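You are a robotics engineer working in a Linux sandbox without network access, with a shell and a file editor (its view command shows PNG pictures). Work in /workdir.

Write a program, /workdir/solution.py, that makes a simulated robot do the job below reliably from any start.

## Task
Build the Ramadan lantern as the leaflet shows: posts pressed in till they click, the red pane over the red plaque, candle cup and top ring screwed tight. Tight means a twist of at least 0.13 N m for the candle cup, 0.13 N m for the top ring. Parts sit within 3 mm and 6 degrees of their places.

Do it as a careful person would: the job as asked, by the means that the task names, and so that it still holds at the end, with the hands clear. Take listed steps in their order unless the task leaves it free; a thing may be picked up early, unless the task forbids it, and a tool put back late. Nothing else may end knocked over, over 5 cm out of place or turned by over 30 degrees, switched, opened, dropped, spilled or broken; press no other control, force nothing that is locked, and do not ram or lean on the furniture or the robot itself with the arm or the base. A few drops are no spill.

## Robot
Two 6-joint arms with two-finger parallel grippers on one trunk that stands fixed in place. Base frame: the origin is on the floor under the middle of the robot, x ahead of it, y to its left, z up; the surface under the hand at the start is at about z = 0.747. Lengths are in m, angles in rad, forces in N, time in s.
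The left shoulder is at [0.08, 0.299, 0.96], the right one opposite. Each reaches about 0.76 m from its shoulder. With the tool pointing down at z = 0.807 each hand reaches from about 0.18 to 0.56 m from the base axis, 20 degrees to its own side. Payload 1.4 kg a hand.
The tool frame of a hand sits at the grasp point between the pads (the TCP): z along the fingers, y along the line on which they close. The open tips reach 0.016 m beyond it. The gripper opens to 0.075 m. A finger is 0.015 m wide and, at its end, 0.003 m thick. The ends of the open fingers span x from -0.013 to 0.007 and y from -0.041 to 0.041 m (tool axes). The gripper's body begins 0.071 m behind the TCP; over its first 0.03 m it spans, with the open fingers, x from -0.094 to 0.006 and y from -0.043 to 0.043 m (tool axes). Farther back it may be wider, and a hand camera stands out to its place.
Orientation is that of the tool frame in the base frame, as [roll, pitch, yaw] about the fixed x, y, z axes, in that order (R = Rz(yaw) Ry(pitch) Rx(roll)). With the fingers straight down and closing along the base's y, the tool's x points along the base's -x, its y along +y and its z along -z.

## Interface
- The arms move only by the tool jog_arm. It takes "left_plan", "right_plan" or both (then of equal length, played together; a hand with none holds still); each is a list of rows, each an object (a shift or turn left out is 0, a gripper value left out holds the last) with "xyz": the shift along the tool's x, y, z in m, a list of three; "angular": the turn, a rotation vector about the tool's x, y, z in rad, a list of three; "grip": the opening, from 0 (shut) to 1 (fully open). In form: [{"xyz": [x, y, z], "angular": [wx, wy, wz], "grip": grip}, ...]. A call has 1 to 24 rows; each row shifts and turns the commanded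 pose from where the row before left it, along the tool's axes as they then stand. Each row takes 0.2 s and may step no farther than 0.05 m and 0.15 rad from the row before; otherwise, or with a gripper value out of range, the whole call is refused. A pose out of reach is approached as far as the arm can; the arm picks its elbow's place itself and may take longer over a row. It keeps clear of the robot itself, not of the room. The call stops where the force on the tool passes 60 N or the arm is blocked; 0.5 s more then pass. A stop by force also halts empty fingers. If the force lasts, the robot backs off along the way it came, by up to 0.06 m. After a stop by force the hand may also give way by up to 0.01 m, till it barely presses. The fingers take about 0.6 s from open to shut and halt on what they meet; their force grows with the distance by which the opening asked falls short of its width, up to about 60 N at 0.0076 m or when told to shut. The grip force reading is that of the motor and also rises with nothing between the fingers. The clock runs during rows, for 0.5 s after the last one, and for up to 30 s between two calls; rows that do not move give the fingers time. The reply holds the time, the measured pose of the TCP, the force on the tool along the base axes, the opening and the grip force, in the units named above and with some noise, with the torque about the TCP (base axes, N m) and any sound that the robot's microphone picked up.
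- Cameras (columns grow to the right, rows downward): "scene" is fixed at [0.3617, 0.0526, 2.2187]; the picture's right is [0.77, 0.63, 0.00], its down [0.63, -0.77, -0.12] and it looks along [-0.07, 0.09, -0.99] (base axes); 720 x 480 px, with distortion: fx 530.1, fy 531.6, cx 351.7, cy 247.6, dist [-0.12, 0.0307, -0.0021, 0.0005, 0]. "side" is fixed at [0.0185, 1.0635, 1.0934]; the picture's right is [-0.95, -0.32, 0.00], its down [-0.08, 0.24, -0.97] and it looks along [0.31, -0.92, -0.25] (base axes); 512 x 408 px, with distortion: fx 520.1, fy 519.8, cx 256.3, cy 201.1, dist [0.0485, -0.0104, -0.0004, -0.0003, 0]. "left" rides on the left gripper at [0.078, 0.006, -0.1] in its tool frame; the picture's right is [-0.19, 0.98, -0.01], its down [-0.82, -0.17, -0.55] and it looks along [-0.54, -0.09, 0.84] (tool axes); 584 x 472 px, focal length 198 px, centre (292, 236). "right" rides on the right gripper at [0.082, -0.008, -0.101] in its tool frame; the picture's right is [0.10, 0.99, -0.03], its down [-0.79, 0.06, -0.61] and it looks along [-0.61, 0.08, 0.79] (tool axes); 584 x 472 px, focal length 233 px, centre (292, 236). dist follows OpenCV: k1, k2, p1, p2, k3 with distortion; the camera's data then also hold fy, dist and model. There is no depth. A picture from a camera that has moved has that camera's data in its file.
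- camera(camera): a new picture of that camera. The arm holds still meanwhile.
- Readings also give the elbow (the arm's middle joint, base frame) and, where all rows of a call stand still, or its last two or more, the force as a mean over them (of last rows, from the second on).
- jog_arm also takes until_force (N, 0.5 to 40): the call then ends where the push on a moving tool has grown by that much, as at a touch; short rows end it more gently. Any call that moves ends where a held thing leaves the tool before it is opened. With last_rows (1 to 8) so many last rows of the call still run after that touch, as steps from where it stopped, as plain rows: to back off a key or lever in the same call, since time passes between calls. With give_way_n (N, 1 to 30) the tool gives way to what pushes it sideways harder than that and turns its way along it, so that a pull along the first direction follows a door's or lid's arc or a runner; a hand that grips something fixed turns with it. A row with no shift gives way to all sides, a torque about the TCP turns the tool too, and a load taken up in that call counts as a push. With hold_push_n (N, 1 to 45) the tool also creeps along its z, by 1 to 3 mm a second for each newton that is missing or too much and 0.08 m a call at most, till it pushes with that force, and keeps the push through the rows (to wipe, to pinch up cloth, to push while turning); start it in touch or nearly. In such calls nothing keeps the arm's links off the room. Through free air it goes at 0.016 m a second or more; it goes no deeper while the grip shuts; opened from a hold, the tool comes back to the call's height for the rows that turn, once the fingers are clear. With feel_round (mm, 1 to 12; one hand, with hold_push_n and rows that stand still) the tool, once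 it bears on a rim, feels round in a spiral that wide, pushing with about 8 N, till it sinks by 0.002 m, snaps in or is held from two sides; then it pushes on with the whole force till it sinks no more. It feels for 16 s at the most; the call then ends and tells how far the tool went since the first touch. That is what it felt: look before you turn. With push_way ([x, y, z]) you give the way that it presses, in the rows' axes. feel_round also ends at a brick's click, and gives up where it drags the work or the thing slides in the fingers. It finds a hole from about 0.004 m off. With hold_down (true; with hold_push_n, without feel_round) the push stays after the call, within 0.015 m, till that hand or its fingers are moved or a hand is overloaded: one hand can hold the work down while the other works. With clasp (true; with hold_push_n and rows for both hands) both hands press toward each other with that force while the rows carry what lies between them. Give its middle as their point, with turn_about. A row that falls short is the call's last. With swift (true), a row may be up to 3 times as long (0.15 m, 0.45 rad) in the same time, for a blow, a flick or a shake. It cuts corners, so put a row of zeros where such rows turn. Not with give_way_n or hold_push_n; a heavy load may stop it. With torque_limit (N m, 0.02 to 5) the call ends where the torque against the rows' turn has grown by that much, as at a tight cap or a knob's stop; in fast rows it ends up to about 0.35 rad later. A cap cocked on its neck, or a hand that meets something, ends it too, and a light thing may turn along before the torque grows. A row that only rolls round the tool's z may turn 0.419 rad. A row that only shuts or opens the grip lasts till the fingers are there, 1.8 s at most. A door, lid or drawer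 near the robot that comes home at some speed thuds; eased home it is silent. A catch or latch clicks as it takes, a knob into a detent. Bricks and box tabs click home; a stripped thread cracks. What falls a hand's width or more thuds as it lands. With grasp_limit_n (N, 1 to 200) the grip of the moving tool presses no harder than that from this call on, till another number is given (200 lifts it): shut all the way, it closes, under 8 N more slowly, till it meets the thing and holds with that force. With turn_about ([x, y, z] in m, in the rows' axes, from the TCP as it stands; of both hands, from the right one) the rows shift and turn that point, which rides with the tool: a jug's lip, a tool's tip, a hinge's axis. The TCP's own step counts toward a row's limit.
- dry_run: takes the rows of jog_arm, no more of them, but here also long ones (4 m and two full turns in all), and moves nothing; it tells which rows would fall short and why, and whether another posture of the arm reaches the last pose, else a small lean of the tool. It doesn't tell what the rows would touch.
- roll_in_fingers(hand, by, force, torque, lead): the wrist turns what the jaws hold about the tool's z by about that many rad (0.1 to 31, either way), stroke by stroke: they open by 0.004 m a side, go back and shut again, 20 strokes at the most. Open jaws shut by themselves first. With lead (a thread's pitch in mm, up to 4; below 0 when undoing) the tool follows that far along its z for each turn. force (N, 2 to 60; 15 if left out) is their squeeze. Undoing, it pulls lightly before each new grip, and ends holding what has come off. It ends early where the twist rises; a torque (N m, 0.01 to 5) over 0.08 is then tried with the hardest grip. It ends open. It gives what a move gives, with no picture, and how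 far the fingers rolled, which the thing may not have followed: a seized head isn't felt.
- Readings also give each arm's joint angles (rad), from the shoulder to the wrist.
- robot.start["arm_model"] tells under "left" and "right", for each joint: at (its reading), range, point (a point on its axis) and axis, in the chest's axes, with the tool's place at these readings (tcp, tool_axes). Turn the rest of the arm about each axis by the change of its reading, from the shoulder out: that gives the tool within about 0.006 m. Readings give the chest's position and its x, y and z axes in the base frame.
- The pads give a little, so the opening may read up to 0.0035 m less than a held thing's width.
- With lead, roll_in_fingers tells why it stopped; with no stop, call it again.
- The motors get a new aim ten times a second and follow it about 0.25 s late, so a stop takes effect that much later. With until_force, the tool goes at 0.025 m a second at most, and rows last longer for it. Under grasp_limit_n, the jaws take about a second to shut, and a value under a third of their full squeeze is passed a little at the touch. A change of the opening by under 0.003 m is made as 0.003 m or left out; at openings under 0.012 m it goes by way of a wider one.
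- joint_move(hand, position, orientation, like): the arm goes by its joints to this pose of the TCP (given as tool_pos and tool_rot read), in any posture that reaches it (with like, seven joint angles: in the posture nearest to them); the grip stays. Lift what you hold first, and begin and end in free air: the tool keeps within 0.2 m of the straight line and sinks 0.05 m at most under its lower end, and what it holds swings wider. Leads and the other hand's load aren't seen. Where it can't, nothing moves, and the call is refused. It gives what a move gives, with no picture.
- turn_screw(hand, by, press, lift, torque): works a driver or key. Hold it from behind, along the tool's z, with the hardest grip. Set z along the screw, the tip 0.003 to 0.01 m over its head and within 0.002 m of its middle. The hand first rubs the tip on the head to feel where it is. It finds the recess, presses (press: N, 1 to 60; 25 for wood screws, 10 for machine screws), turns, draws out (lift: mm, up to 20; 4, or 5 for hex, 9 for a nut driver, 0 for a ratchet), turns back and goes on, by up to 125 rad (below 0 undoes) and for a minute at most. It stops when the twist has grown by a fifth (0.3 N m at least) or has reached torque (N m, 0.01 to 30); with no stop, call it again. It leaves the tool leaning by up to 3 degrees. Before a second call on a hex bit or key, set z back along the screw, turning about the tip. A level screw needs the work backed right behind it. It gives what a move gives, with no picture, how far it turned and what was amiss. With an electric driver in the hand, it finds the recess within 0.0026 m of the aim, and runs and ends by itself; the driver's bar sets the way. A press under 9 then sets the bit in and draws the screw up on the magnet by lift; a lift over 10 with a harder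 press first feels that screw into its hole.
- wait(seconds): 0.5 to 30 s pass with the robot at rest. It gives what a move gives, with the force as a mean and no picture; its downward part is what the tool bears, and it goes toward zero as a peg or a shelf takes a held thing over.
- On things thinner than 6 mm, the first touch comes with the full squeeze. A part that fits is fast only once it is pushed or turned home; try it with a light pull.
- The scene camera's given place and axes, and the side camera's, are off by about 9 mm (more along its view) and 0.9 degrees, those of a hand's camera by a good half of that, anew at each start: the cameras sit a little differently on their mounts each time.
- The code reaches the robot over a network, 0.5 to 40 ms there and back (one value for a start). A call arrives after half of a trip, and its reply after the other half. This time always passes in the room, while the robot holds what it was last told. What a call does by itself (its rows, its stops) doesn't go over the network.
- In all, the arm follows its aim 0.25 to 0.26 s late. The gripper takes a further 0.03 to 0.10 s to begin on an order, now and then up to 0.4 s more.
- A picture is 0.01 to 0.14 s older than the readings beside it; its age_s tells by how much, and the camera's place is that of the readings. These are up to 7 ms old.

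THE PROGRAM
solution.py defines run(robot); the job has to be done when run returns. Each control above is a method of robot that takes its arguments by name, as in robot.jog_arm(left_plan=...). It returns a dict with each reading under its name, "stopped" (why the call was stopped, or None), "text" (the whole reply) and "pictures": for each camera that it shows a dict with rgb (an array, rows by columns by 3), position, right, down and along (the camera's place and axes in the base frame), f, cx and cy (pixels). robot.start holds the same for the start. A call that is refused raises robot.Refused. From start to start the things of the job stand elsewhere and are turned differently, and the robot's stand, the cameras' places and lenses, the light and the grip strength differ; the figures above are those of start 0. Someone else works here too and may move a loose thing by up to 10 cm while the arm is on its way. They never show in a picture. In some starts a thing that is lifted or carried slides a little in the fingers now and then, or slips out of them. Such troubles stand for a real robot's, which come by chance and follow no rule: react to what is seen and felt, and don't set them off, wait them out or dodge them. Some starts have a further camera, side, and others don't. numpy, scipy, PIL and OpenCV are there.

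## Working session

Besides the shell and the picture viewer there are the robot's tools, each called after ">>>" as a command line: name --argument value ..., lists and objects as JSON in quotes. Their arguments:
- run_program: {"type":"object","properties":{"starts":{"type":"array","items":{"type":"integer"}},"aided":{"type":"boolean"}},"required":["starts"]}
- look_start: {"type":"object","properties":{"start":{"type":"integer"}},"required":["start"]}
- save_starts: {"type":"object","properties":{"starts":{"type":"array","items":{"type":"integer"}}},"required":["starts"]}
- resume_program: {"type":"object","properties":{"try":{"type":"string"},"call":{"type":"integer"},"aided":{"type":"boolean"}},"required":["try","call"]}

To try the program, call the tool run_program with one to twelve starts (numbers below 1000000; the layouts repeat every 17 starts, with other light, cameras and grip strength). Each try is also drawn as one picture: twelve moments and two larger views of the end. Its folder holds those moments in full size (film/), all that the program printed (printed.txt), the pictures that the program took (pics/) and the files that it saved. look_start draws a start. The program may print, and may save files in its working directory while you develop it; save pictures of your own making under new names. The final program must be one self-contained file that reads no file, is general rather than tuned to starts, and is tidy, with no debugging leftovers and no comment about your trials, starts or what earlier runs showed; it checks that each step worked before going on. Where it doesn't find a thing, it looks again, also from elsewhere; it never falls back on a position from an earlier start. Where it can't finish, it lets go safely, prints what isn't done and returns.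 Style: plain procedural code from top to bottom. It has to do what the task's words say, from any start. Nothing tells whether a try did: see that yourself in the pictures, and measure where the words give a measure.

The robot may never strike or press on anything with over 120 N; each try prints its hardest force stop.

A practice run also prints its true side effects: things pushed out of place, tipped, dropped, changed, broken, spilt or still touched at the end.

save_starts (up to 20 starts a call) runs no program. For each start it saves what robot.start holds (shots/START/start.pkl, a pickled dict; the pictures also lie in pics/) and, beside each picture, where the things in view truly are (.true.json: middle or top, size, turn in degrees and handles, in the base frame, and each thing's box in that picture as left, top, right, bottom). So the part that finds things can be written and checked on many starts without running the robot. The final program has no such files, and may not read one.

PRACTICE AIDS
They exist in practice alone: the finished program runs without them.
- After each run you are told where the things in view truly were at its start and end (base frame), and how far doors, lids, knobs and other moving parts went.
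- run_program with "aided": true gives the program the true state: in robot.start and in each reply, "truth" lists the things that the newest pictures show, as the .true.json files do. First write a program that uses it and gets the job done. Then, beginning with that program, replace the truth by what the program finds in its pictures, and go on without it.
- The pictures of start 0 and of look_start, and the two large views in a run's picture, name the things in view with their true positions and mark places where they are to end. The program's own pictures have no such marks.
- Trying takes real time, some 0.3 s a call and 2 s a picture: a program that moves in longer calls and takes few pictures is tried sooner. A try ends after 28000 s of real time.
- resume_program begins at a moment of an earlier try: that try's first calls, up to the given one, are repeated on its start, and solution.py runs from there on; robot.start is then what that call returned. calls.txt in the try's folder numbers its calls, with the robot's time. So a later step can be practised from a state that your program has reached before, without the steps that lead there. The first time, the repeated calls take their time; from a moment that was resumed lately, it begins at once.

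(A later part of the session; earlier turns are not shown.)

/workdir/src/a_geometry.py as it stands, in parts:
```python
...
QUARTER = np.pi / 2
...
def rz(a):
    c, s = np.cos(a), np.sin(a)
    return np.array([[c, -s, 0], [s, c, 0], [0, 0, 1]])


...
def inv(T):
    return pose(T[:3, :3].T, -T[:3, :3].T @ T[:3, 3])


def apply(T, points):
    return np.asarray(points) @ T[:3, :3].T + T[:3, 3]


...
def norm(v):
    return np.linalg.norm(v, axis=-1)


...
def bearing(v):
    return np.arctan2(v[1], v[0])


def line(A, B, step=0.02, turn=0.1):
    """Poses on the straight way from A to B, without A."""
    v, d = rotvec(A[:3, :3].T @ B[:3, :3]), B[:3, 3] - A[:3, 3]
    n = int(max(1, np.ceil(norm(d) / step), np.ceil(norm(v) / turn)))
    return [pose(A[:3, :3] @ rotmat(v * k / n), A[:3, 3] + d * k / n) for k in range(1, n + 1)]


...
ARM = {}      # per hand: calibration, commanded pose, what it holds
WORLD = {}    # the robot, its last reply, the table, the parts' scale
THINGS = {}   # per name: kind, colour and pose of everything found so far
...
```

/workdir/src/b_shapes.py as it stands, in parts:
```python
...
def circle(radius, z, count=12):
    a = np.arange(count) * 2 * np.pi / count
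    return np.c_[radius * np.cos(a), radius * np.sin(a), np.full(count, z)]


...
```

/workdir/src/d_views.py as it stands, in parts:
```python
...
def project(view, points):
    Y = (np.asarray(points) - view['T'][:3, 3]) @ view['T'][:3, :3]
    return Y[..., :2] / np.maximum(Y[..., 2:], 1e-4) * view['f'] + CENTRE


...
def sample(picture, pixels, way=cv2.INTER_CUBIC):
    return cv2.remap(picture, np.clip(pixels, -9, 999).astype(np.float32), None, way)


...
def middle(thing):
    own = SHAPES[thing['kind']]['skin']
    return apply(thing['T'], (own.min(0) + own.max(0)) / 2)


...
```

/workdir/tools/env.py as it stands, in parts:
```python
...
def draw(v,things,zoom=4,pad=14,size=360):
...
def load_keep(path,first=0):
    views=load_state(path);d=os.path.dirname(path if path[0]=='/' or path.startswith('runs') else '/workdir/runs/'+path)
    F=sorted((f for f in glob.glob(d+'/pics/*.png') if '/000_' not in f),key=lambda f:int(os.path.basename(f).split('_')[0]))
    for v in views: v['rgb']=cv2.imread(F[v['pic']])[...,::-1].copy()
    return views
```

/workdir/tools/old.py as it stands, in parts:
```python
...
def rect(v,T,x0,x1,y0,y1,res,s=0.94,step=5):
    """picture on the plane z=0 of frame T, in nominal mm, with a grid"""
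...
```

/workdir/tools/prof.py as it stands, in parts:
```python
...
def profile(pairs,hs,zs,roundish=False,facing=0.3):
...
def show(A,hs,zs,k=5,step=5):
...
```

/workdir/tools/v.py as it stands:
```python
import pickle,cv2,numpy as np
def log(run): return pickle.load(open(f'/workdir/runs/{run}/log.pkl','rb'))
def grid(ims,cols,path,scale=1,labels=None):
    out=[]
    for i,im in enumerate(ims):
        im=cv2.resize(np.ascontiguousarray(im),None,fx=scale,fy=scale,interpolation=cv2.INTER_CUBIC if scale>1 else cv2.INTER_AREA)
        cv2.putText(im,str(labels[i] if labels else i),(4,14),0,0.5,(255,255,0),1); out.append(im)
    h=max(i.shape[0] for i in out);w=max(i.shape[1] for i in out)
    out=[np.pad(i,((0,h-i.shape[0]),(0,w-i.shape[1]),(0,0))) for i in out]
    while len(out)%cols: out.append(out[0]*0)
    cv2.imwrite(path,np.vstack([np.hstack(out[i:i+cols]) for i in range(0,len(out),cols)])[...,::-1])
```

>>> resume_program --try "022_start17" --call 240 --aided true

```text
start 17: the program ran to its end; ended at 568 s after 190 calls; force stops 0; side effects: none; picture: runs/023_start17/film.png
truly, at the start (base frame, m): lantern plinth middle [0.357, 0.129, 0.761], turned 100.0 degrees; lantern candle middle [0.394, -0.147, 0.788], turned -9.0 degrees; red glass pane middle [0.232, -0.193, 0.809], turned -107.0 degrees; blue glass pane middle [0.422, -0.215, 0.809], turned 86.0 degrees; yellow glass pane middle [0.331, -0.239, 0.809], turned 83.0 degrees; green glass pane middle [0.309, -0.222, 0.809], turned -100.0 degrees; lantern roof middle [0.287, -0.075, 0.8], turned 28.0 degrees; candle cup middle [0.265, 0.347, 0.773], turned -63.0 degrees; corner post middle [0.239, 0.555, 0.816], turned -89.0 degrees; corner post middle [0.242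, 0.469, 0.815], turned -99.0 degrees; corner post middle [0.292, 0.574, 0.815], turned 98.0 degrees; corner post middle [0.328, 0.484, 0.815], turned 78.0 degrees; top ring middle [0.402, 0.587, 0.76], turned 19.0 degrees; post board middle [0.345, 0.463, 0.758], turned -89.0 degrees; pane board middle [0.355, -0.173, 0.762], turned -97.0 degrees; lantern leaflet middle [0.604, 0.169, 0.88], turned -89.0 degrees
truly, at the end (base frame, m): lantern plinth middle [0.359, 0.138, 0.761], turned -18.0 degrees; lantern candle middle [0.36, 0.138, 0.81], turned -11.0 degrees; red glass pane middle [0.232, -0.193, 0.809], turned -107.0 degrees; blue glass pane middle [0.422, -0.215, 0.809], turned 86.0 degrees; yellow glass pane middle [0.331, -0.239, 0.809], turned 83.0 degrees; green glass pane middle [0.309, -0.222, 0.809], turned -100.0 degrees; lantern roof middle [0.287, -0.075, 0.8], turned 28.0 degrees; candle cup middle [0.36, 0.138, 0.782], turned -23.0 degrees; corner post middle [0.239, 0.555, 0.816], turned -89.0 degrees; corner post middle [0.242, 0.469, 0.815], turned -99.0 degrees; corner post middle [0.292, 0.574, 0.815], turned 98.0 degrees; corner post middle [0.31, 0.113, 0.814], turned 73.0 degrees; top ring middle [0.402, 0.587, 0.76], turned 19.0 degrees; lantern leaflet middle [0.604, 0.169, 0.88], turned -89.0 degrees; post board middle [0.345, 0.463, 0.758], turned -89.0 degrees; pane board middle [0.355, -0.173, 0.762], turned -97.0 degrees
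  2.58] [ 3.34 -6.79  0.02]
#394    seen [ 2.99  1.08 -1.03]
#397    lantern right 0.814 [-0.05  2.92 -0.27] [-0.1  -0.11 -0.12]
#397    lantern left 0.802 [-0.21 -3.    0.85] [0.06 0.21 0.07]
#397    held 0.577 [-4.78 -2.36 -1.25] [-2.9   5.62 -0.05]
#397    at [-3.72 -1.76  2.46]
#405    tap [ 4.87 -0.08  0.33] F [-4.2  5.8 13.7] M [0.16, 0.32, -0.03] w 0.019
#407    lantern right 0.8 [ 0.31  2.92 -0.89] [-0.06 -0.15 -0.04]
#407    lantern left 0.793 [-0.56 -2.57 -0.49] [0.18 0.18 0.03]
#407    held 0.568 [-1.81 -1.11  0.07] [-1.74  2.36  0.  ]
#407    seen [ 3.28 -0.94  1.75]
#410    lantern right 0.769 [0.16 2.97 0.51] [-0.14 -0.17 -0.08]
#410    lantern left 0.804 [ 2.06 -2.02  0.63] [-0.06 -0.09  0.39]
#410    held 0.518 [-0.03  0.42 -0.01] [-0.05  0.45  0.02]
#410    at [ 1.13 -2.05  2.4 ]
#415    tap [ 0.41 -2.49 -5.58] F [-1.   0.9  1.5] M [0.0, 0.11, 0.0] w 0.019
#417    lantern right 0.811 [-1.81  1.6  -0.57] [ 0.03  0.09 -0.36]
#417    lantern left 0.785 [ 0.34 -3.3  -0.04] [ 0.17 -0.14  0.11]
#417    held 0.652 [0.66 0.24 0.32] [ 0.77 -0.01 -0.06]
#417    seen [-0.85 -0.81 -4.66]
#417 == incandle: sim 550s real 568s cpu 11s pics 59
#417    TRUE [('plinth', [0.359, 0.138, 0.761], -18.0, 0), ('candle', [0.358, 0.142, 0.819], -10.0, 10)]
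#418 4 [-0.2  -0.53  5.34] F [-6.23  5.77 11.05] M [0.25, 0.26, -0.03] w 0.019
#419 2 [ 0.65 -0.21  4.27] F [-4.8   5.9  12.97] M [0.3, 0.31, 0.01] w 0.019
#420 0 [1.42 0.27 3.31] F [-4.49  5.69 12.01] M [0.24, 0.28, 0.0] w 0.019
#421 push 3 [1.18 0.27 2.06] [-15.08   0.04  -2.74  25.81  28.77   0.83] F [-2.42  5.07 12.  ] M [0.19, 0.18, -0.03] w 0.019
#422 push 6 [1.06 0.07 0.74] [-13.69  -2.83   4.48  41.51  40.12  -4.78] F [-4.14  3.48 13.45] M [0.27, 0.23, 0.01] w 0.019
#423 push 0 [1.8  0.83 2.25] [-13.48  -5.85  -0.78   0.98  16.93  -2.49] F [-2.75  1.44  1.95] M [0.0, 0.03, -0.02] w 0.019
#425    lantern right 0.795 [-0.32  3.4   0.06] [-0.14  0.14 -0.16]
#425    lantern left 0.772 [-0.01 -3.34  0.41] [0.1  0.05 0.12]
#425    held 0.709 [-0.2  -0.63  1.1 ] [-0.39 -0.73  0.01]
#425 seen [1.66 0.4  2.88]
#428    TRUE [('plinth', [0.359, 0.138, 0.761], -18.0, 0), ('candle', [0.36, 0.138, 0.81], -11.0, 0), ('cup', [0.36, 0.138, 0.782], -23.0, 0), ('post', [0.239, 0.555, 0.816], -89.0, 0), ('post', [0.242, 0.469, 0.815], -99.0, 0), ('post', [0.292, 0.574, 0.815], 98.0, 0), ('post', [0.31, 0.113, 0.814], 73.0, 0)]
#430 == candle: sim 568s real 593s cpu 12s pics 62
#430 == end: sim 568s real 593s cpu 12s pics 62
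```

```bash
cd /workdir && grep -v lantern runs/023_start17/printed.txt | head -62 | cut -c1-170; cat > tools/show.py <<'EOF'
exec(open('/workdir/tools/env.py').read())
ims=[]
for pat in sys.argv[2:]:
  for f in sorted(glob.glob(f'runs/{sys.argv[1]}*/keep_*{pat}*.pkl')):
    views=load_keep(f);L=[a['load'] for a in ARM.values() if a['load']]
    if os.environ.get('T'): L=[THINGS[n] for n in os.environ['T'].split(',')]
    if os.environ.get('B') or not L: L=L+WORLD['built']
    ims+=[draw(v,L,size=int(os.environ.get('S',380)),pad=int(os.environ.get('P',14))) for v in views]
grid(ims,int(os.environ.get('C',4)),'view/a.png')
EOF
ls runs/023_start17 | tr '\n' ' '
```

```text
#251 closer post 1 1.025 [-1.6  -0.4   0.22] [ 0.04  0.32 -1.27]
#251 option 0.012 left 15.0
#254 pregrasp 0.8 0.683 [-1.    1.19  1.02]
#258 gripped 0.015 F [-0.12  0.39  1.5 ] M [-0.02, 0.0, 0.01] w 0.014
#263 == overpost 1: sim 405s real 328s cpu 3s pics 7
#265    held 0.746 [ 3.67 -0.57 -1.42] [-0.25 -0.64 -2.14]
#269    held 0.775 [0.35 0.42 0.26] [ 0.2  -0.51  0.12]
#269    at [0.06 2.02 4.93]
#272    tap [ 0.39  0.43 -5.21] F [-0.6  0.6  0.4] M [0.05, 0.04, -0.04] w 0.014
#274    held 0.764 [-0.08 -0.12 -0.12] [-0.08  0.3   0.5 ]
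#274    seen [ 0.14 -0.03 -5.35]
#274 == inpost 1: sim 411s real 344s cpu 4s pics 13
#274    TRUE [('plinth', [0.359, 0.138, 0.761], -18.0, 0), ('post', [0.239, 0.555, 0.816], -89.0, 0), ('post', [0.242, 0.469, 0.815], -99.0, 0), ('post', [0.292, 0.574, 0
#275 4 [0.34 0.16 3.35] F [ 0.22 -0.51  0.03] M [0.04, 0.0, 0.03] w 0.014
#276 2 [ 0.23 -0.08  1.36] F [-1.06  0.56  2.03] M [0.07, 0.01, 0.06] w 0.014
#277 0 [0.45 0.5  0.87] F [-0.65  0.05  4.88] M [0.12, 0.02, -0.02] w 0.014
#278    >> {'heard': 'snap'}
#278 push 3 [-0.41 -0.25 -0.32] [-3.17  6.69 -3.39 -0.76  6.81 -0.27] F [-0.6   1.87  7.32] M [-0.06, 0.06, -0.01] w 0.014
#279 push 6 [-0.08  1.16 -0.41] [-8.1  10.15 -1.32  4.81  8.51 -2.72] F [-2.06  1.37  8.2 ] M [-0.06, -0.12, 0.03] w 0.014
#280 push 10 [-0.79  0.59 -0.72] [-4.75 17.53 -2.69 15.21  8.91 -2.1 ] F [ 0.81 -0.77 15.07] M [0.19, 0.35, -0.09] w 0.014
#281 push 15 [-0.99  1.3  -1.39] [-5.9  19.7   2.93 23.21 10.13 -4.27] F [-0.69  0.31 19.  ] M [0.09, 0.02, 0.0] w 0.014
#282 push 20 [-3.97  1.72 -2.92] [-1.92 25.1   1.23 31.47  9.18 -1.16] F [ 0.15  0.64 23.88] M [0.13, 0.2, -0.02] w 0.014
#283 push 25 [-5.6   1.99 -4.57] [-1.78 26.78  3.18 41.19 12.3  -2.8 ] F [ 1.7  -0.47 26.06] M [0.11, 0.29, -0.09] w 0.014
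#284 push 30 [-7.36  3.53 -6.48] [-3.63 26.34  6.57 48.56 13.06 -3.22] F [-1.12  0.33 26.92] M [0.02, -0.08, 0.01] w 0.014
#285 push 35 [-8.23  4.16 -7.04] [-3.59 30.8   9.9  56.51 13.91 -4.28] F [ 1.22 -0.94 34.19] M [0.13, 0.16, -0.06] w 0.014
#286 push 40 [-8.72  4.37 -7.82] [-4.38 33.96 13.77 65.86 16.33 -4.26] F [-2.13  1.14 40.4 ] M [0.04, -0.05, -0.05] w 0.014
#287 push 0 [1.14 0.76 0.05] [ -4.93   8.99 -11.68   1.93   4.22  -8.9 ] F [-2.08  1.14  3.59] M [-0.2, -0.42, -0.09] w 0.014
#289    held 0.696 [-0.41 -0.31  0.09] [-0.09  0.26  0.31]
#289 seen [ 0.54 -0.03  0.2 ]
#292    TRUE [('plinth', [0.359, 0.138, 0.761], -18.0, 0), ('candle', [0.394, -0.147, 0.788], -9.0, 0), ('cup', [0.36, 0.138, 0.782], -23.0, 0), ('post', [0.239, 0.555, 0
#293 == post 1: sim 434s real 383s cpu 4s pics 16
#300 closer candle 0.913 [ 0.54 -0.11  0.41] [ 0.19 -0.51 -0.02]
#300 option 0.166 left 35.0
#305 pregrasp 0.654 0.172 [-0.42  1.3  -0.04]
#315 gripped 0.021 F [-0.3   0.44 -0.36] M [0.06, 0.05, -0.01] w 0.02
#321 == overcandle: sim 487s real 442s cpu 7s pics 21
#323    held 0.532 [-0.36 -0.79 -2.86] [-4.56  7.37  0.1 ]
#327    held 0.59 [ 0.68  0.37 -0.44] [-0.57  2.07 -0.03]
#327    at [-0.44  0.08  4.24]
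#331    tap [ 1.62 -0.16 -1.67] F [-4.8  6.7 15.4] M [0.16, 0.16, -0.05] w 0.02
#333    held 0.624 [0.18 0.56 0.7 ] [ 0.45 -0.72  0.04]
#333    seen [ 1.76  0.5  -0.08]
#336    held 0.623 [-0.9  -0.67 -0.17] [-0.75  0.49  0.02]
#336    at [-0.15 -1.13  2.25]
#338    tap [ 1.11 -0.14 -1.13] F [-6.9  6.9 17. ] M [0.17, 0.17, 0.02] w 0.02
#340    held 0.585 [ 0.62  0.05 -0.42] [ 0.05  0.95 -0.06]
#340    seen [ 1.41  0.82 -0.09]
#343    held 0.605 [-0.74  0.41  0.15] [0.29 0.82 0.02]
#343    at [ 0.33 -1.15  1.66]
#350    tap [ 1.07 -0.7  -2.97] F [-5.   8.  14.2] M [0.12, 0.13, -0.06] w 0.019
#352    held 0.66 [-0.54 -0.64 -0.21] [-0.62  0.81 -0.02]
#352    seen [-0.67 -0.5  -1.99]
#355    held 0.649 [-0.03  0.8   0.17] [ 0.37 -0.11  0.06]
#355    at [ 1.16 -0.13  2.51]
#357    tap [-0.11 -0.18 -3.3 ] F [-3.9  3.5  8. ] M [0.08, 0.06, -0.05] w 0.019
#359    held 0.664 [-0.04 -0.78  0.03] [-0.5   0.25 -0.04]
#359    seen [-0.65 -0.56 -2.25]
#362    held 0.577 [1.07 0.52 0.43] [ 0.86 -1.88  0.02]
#362    at [0.72 0.45 2.79]
#370    tap [-0.58 -0.97 -4.11] F [-1.6  2.9  6. ] M [0.07, 0.01, -0.06] w 0.019
#372    held 0.676 [3.06 1.48 2.2 ] [ 3.66 -7.72 -0.04]
#372    seen [ 2.2   0.73 -0.84]
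calls.txt film film.png keep_0251_closerpost1.pkl keep_0254_pregrasp.pkl keep_0265_measure.pkl keep_0269_measure.pkl keep_0274_measure.pkl keep_0289_measure.pkl keep_0300_closercandle.pkl keep_0305_pregrasp.pkl keep_0323_measure.pkl keep_0327_measure.pkl keep_0333_measure.pkl keep_0336_measure.pkl keep_0340_measure.pkl keep_0343_measure.pkl keep_0352_measure.pkl keep_0355_measure.pkl keep_0359_measure.pkl keep_0362_measure.pkl keep_0372_measure.pkl keep_0375_measure.pkl keep_0385_measure.pkl keep_0388_measure.pkl keep_0394_measure.pkl keep_0397_measure.pkl keep_0407_measure.pkl keep_0410_measure.pkl keep_0417_measure.pkl keep_0425_measure.pkl pics printed.txt solution.py state_candle.pkl state_end.pkl state_incandle.pkl state_inpost1.pkl state_overcandle.pkl state_overpost1.pkl state_post1.pkl 
```

```bash
cd /workdir && T=candle,cup python3 tools/show.py 023 0323 0327 0333 0417 0425 0362
```

```text
(no output)
```

View /workdir/view/a.png

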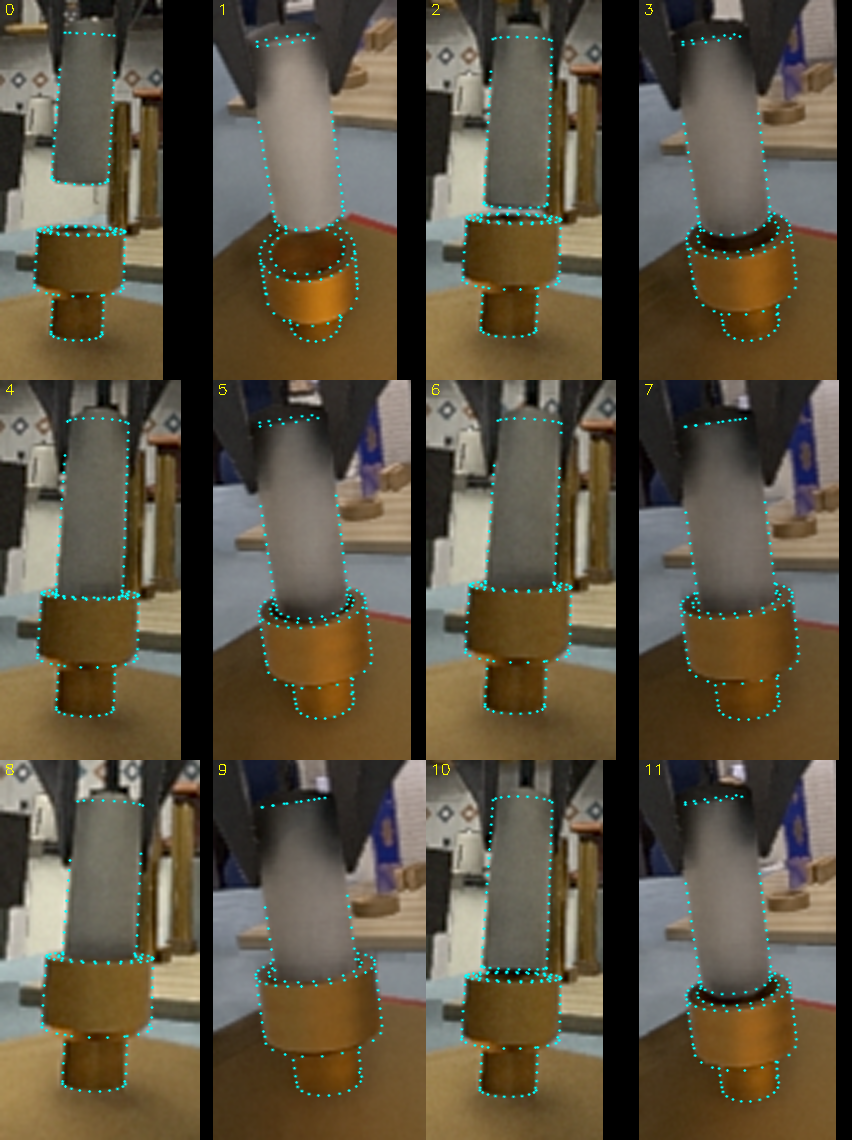

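```bash
cd /workdir && cat tools/prof.py; cat > /tmp/c1.py <<'EOF'
exec(open('/workdir/tools/env.py').read())
ims=[]
def side(v,T,half=22,z0=-6,z1=70,k=7):
    mm=WORLD['mm'];eye=apply(inv(T),v['T'][:3,3]);R=rz(bearing(eye)+QUARTER)
    X,Z=np.meshgrid(np.arange(-half,half,1/k),np.arange(z1,z0,-1/k))
    P=apply(T,(np.dstack([X,0*X,Z])@R.T)*mm);im=(255*(sample(v['rgb'],project(v,P))/255.)**0.7).astype(np.uint8).copy()
    for z in range(0,z1,5): cv2.line(im,(0,int((z1-z)*k)),(12 if z%10 else 25,int((z1-z)*k)),(0,255,255))
    for x in (-16,-11,0,11,16):
        for z in range(0,z1,5): cv2.circle(im,(int((x+half)*k),int((z1-z)*k)),1,(255,0,0),-1)
    return im
def top(v,T,z,half=22,k=7):
    mm=WORLD['mm'];X,Y=np.meshgrid(np.arange(-half,half,1/k),np.arange(-half,half,1/k))
    P=apply(T,np.dstack([X,Y,0*X+z])*mm);im=(255*(sample(v['rgb'],project(v,P))/255.)**0.7).astype(np.uint8).copy()
    for r in (11,12.5,16):
        for p in circle(r,0,16): cv2.circle(im,(int((p[0]+half)*k),int((p[1]+half)*k)),1,(0,255,255),-1)
    return im
V=load_keep('runs/023_start17/keep_0300_closercandle.pkl');ims+=[side(v,THINGS['candle']['T']) for v in V]
V=load_keep('runs/023_start17/keep_0327_measure.pkl');ims+=[side(V[0],THINGS['candle']['T'])]
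V=load_keep('runs/023_start17/keep_0323_measure.pkl');ims+=[side(V[0],THINGS['cup']['T']),top(V[1],THINGS['cup']['T'],33.2)]
V=load_keep(glob.glob('runs/021_start17/keep_*closercup.pkl')[0]);ims+=[top(v,THINGS['cup']['T'],32) for v in V]
V=load_keep(glob.glob('runs/021_start17/keep_*pregrasp.pkl')[0]);ims+=[top(v,THINGS['cup']['T'],32) for v in V]
grid(ims,5,'view/a.png')
EOF
python3 /tmp/c1.py
```

```text
exec(open('/workdir/tools/env.py').read())
def strength(view,thing,marks):
    eye=view['T'][:3,3];M=np.c_[apply(thing['T'],marks[:,:3]*WORLD['mm']),marks[:,3:]@thing['T'][:3,:3].T]
    px=project(view,M[:,:3]);al=unit(project(view,M[:,:3]+1e-4*M[:,3:])-px);ac=al[:,::-1]*[-1,1]
    f=view.setdefault('fl',16*np.sqrt(view['rgb'].astype(np.float32)+4))
    g=lambda p:sample(f,p[:,None])[:,0]
    return np.clip(norm(g(px+0.5*ac)-g(px-0.5*ac))-norm(g(px+0.5*al)-g(px-0.5*al)),0,20),in_frame(px,3),M
def profile(pairs,hs,zs,roundish=False,facing=0.3):
    acc=np.zeros((len(zs),len(hs)));cnt=acc+1e-6
    H,Z=np.meshgrid(hs,zs)
    for view,thing,mm in pairs:
        WORLD['mm']=mm;eye=apply(inv(thing['T']),view['T'][:3,3])/mm
        for a in (np.arange(16)*np.pi/8 if roundish else np.arange(4)*QUARTER):
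            R=rz(a)
            if unit(eye[:2])@R[:2,0]<facing: continue
            for t in ([0] if roundish else (-0.8,-0.6,0.6,0.8)):
                m=np.c_[np.c_[H.ravel(),t*H.ravel(),Z.ravel()]@R.T,np.tile(R[:,1],(H.size,1))]
                s,ok,_=strength(view,thing,m);acc+=(s*ok).reshape(H.shape);cnt+=ok.reshape(H.shape)
    return acc/cnt
def show(A,hs,zs,k=5,step=5):
    im=cv2.applyColorMap((255*A/A.max()).astype(np.uint8),cv2.COLORMAP_TURBO)[...,::-1]
    im=cv2.resize(im,None,fx=k,fy=k,interpolation=cv2.INTER_NEAREST)[::-1].copy()
    for i,h in enumerate(hs):
        if abs(h/step-round(h/step))<1e-6: cv2.line(im,(i*k+k//2,0),(i*k+k//2,len(im)),(255,255,255),1);cv2.putText(im,f'{h:.0f}',(i*k+4,12),0,0.4,(255,255,255))
    for i,z in enumerate(zs):
        y=len(im)-1-i*k-k//2
        if abs(z/step-round(z/step))<1e-6: cv2.line(im,(0,y),(im.shape[1],y),(255,255,255),1);cv2.putText(im,f'{z:.0f}',(2,y-2),0,0.4,(255,255,255))
    pk=(A==cv2.dilate(A,np.ones((7,7))))&(A>0.3*A.max())
    print([(float(hs[j]),float(zs[i]),round(float(A[i,j]),1)) for i,j in zip(*np.nonzero(pk))])
    return im
```

View /workdir/view/a.png

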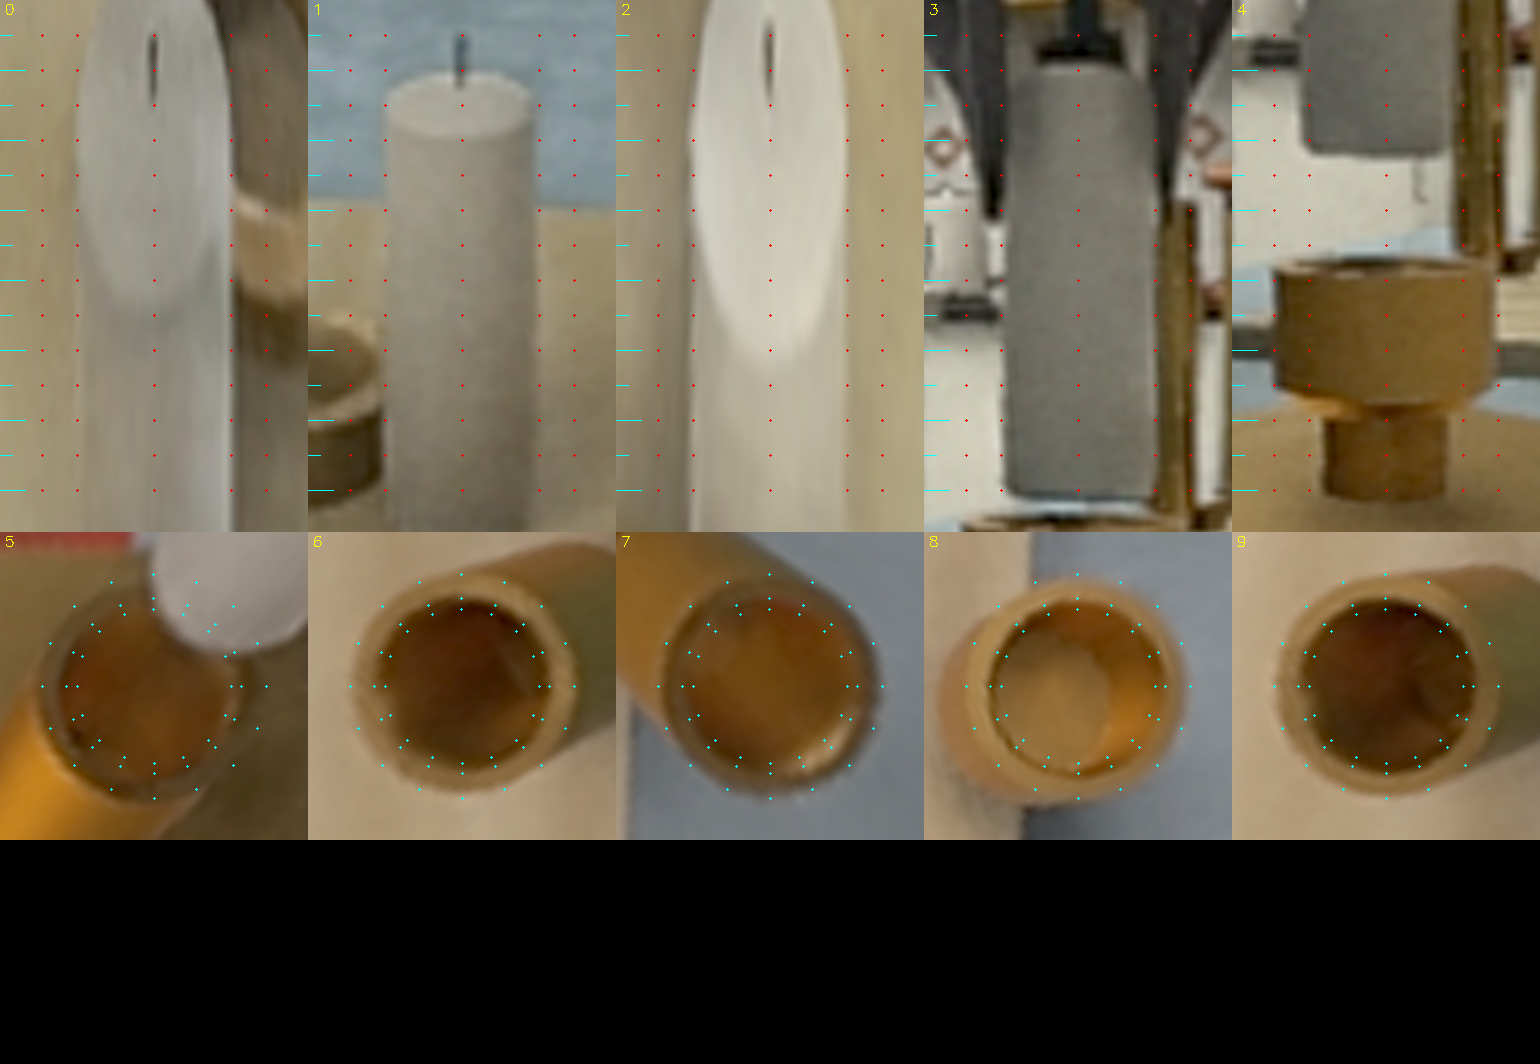

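```bash
cd /workdir && python3 - <<'EOF'
s=open('/tmp/c1.py').read().split("V=load_keep")[0]
open('/workdir/tools/rect.py','w').write(s)
exec(s)
V=load_keep('runs/023_start17/keep_0300_closercandle.pkl');print(THINGS['candle']['T'][2,3]-WORLD['table']);ims+=[side(V[1],THINGS['candle']['T'],z0=-25,k=6)]
V=load_keep('runs/023_start17/keep_0305_pregrasp.pkl');ims+=[side(V[0],THINGS['candle']['T'],z0=-25,k=6)]
for n in ('0323','0327','0343'):
    V=load_keep(f'runs/023_start17/keep_{n}_measure.pkl');ims+=[side(V[0],THINGS['candle']['T'],z0=-25,k=6)]
    print(apply(inv(THINGS['candle']['T']),V[0]['T'][:3,3])*1000,apply(inv(THINGS['candle']['T']),V[1]['T'][:3,3])*1000)
grid(ims,5,'view/a.png')
EOF
```

```text
0.0139671212825625
[207.95 109.7   43.41] [-128.06  -58.26   64.55]
[206.81 108.3   27.72] [-130.57  -59.08   59.69]
[204.17 108.63  24.06] [-131.3   -59.22   55.98]
```

View /workdir/view/a.png

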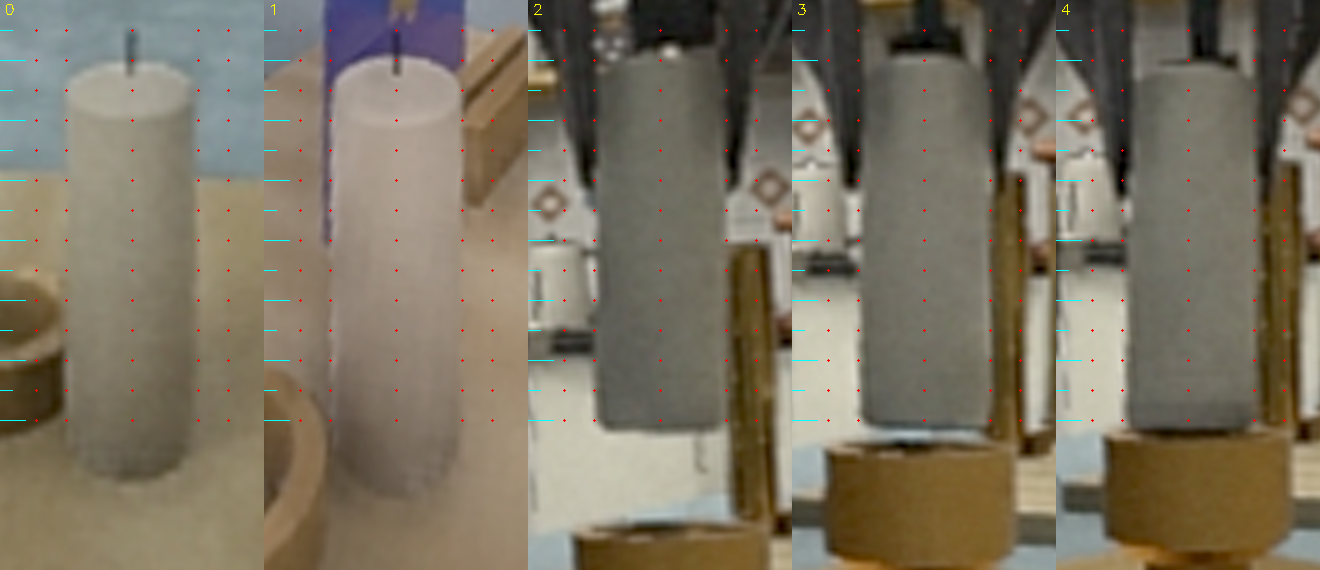

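```bash
cd /workdir && python3 - <<'EOF'
exec(open('/workdir/tools/prof.py').read())
V=load_keep('runs/023_start17/keep_0300_closercandle.pkl');P=[(v,dict(THINGS['candle']),WORLD['mm']) for v in V]
print([apply(inv(THINGS['candle']['T']),v['T'][:3,3])*1000 for v in V])
V=load_keep('runs/023_start17/keep_0305_pregrasp.pkl');P+=[(v,dict(THINGS['candle']),WORLD['mm']) for v in V]
print([apply(inv(THINGS['candle']['T']),v['T'][:3,3])*1000 for v in V])
hs=np.arange(0,15,0.5);zs=np.arange(-12,68,0.5)
ims=[show(profile(P,hs,zs,True,f),hs,zs,4) for f in (0.1,-1)]
for f in ('0305_pregrasp','0323_measure','0327_measure'):
  V=load_keep(f'runs/023_start17/keep_{f}.pkl')
  for v in V:
    c=project(v,apply(THINGS['candle']['T'],[0,0,0.045])).astype(int);r=int(0.02*v['f']/norm(v['T'][:3,3]-middle(THINGS['candle'])))
    ims.append(cv2.resize((255*(v['rgb'][c[1]-2*r:c[1]+2*r,c[0]-r:c[0]+r]/255.)**0.6).astype(np.uint8),(240,480),interpolation=cv2.INTER_CUBIC)[::-1,::-1])
grid(ims,7,'view/a.png')
EOF
```

```text
[array([ 67.31,   1.29, 210.7 ]), array([  -6.9 , -243.89,  148.9 ]), array([-66.63, -13.43, 249.  ])]
[array([-117.43,  -53.85,  116.66])]
[(5.5, -7.5, 6.5), (11.5, -1.5, 9.1), (11.0, 55.0, 13.1), (0.5, 57.5, 19.5), (0.5, 61.5, 10.9), (0.0, 65.0, 12.0)]
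[(11.5, -2.0, 5.9), (11.5, 7.0, 4.7), (11.0, 18.5, 4.5), (11.5, 37.0, 4.6), (11.5, 40.0, 4.5), (11.0, 42.0, 4.8), (11.5, 45.5, 5.2), (11.0, 55.0, 14.7), (0.5, 57.5, 12.4), (9.5, 61.0, 4.6), (12.0, 61.0, 4.9), (0.5, 65.0, 11.6)]
```

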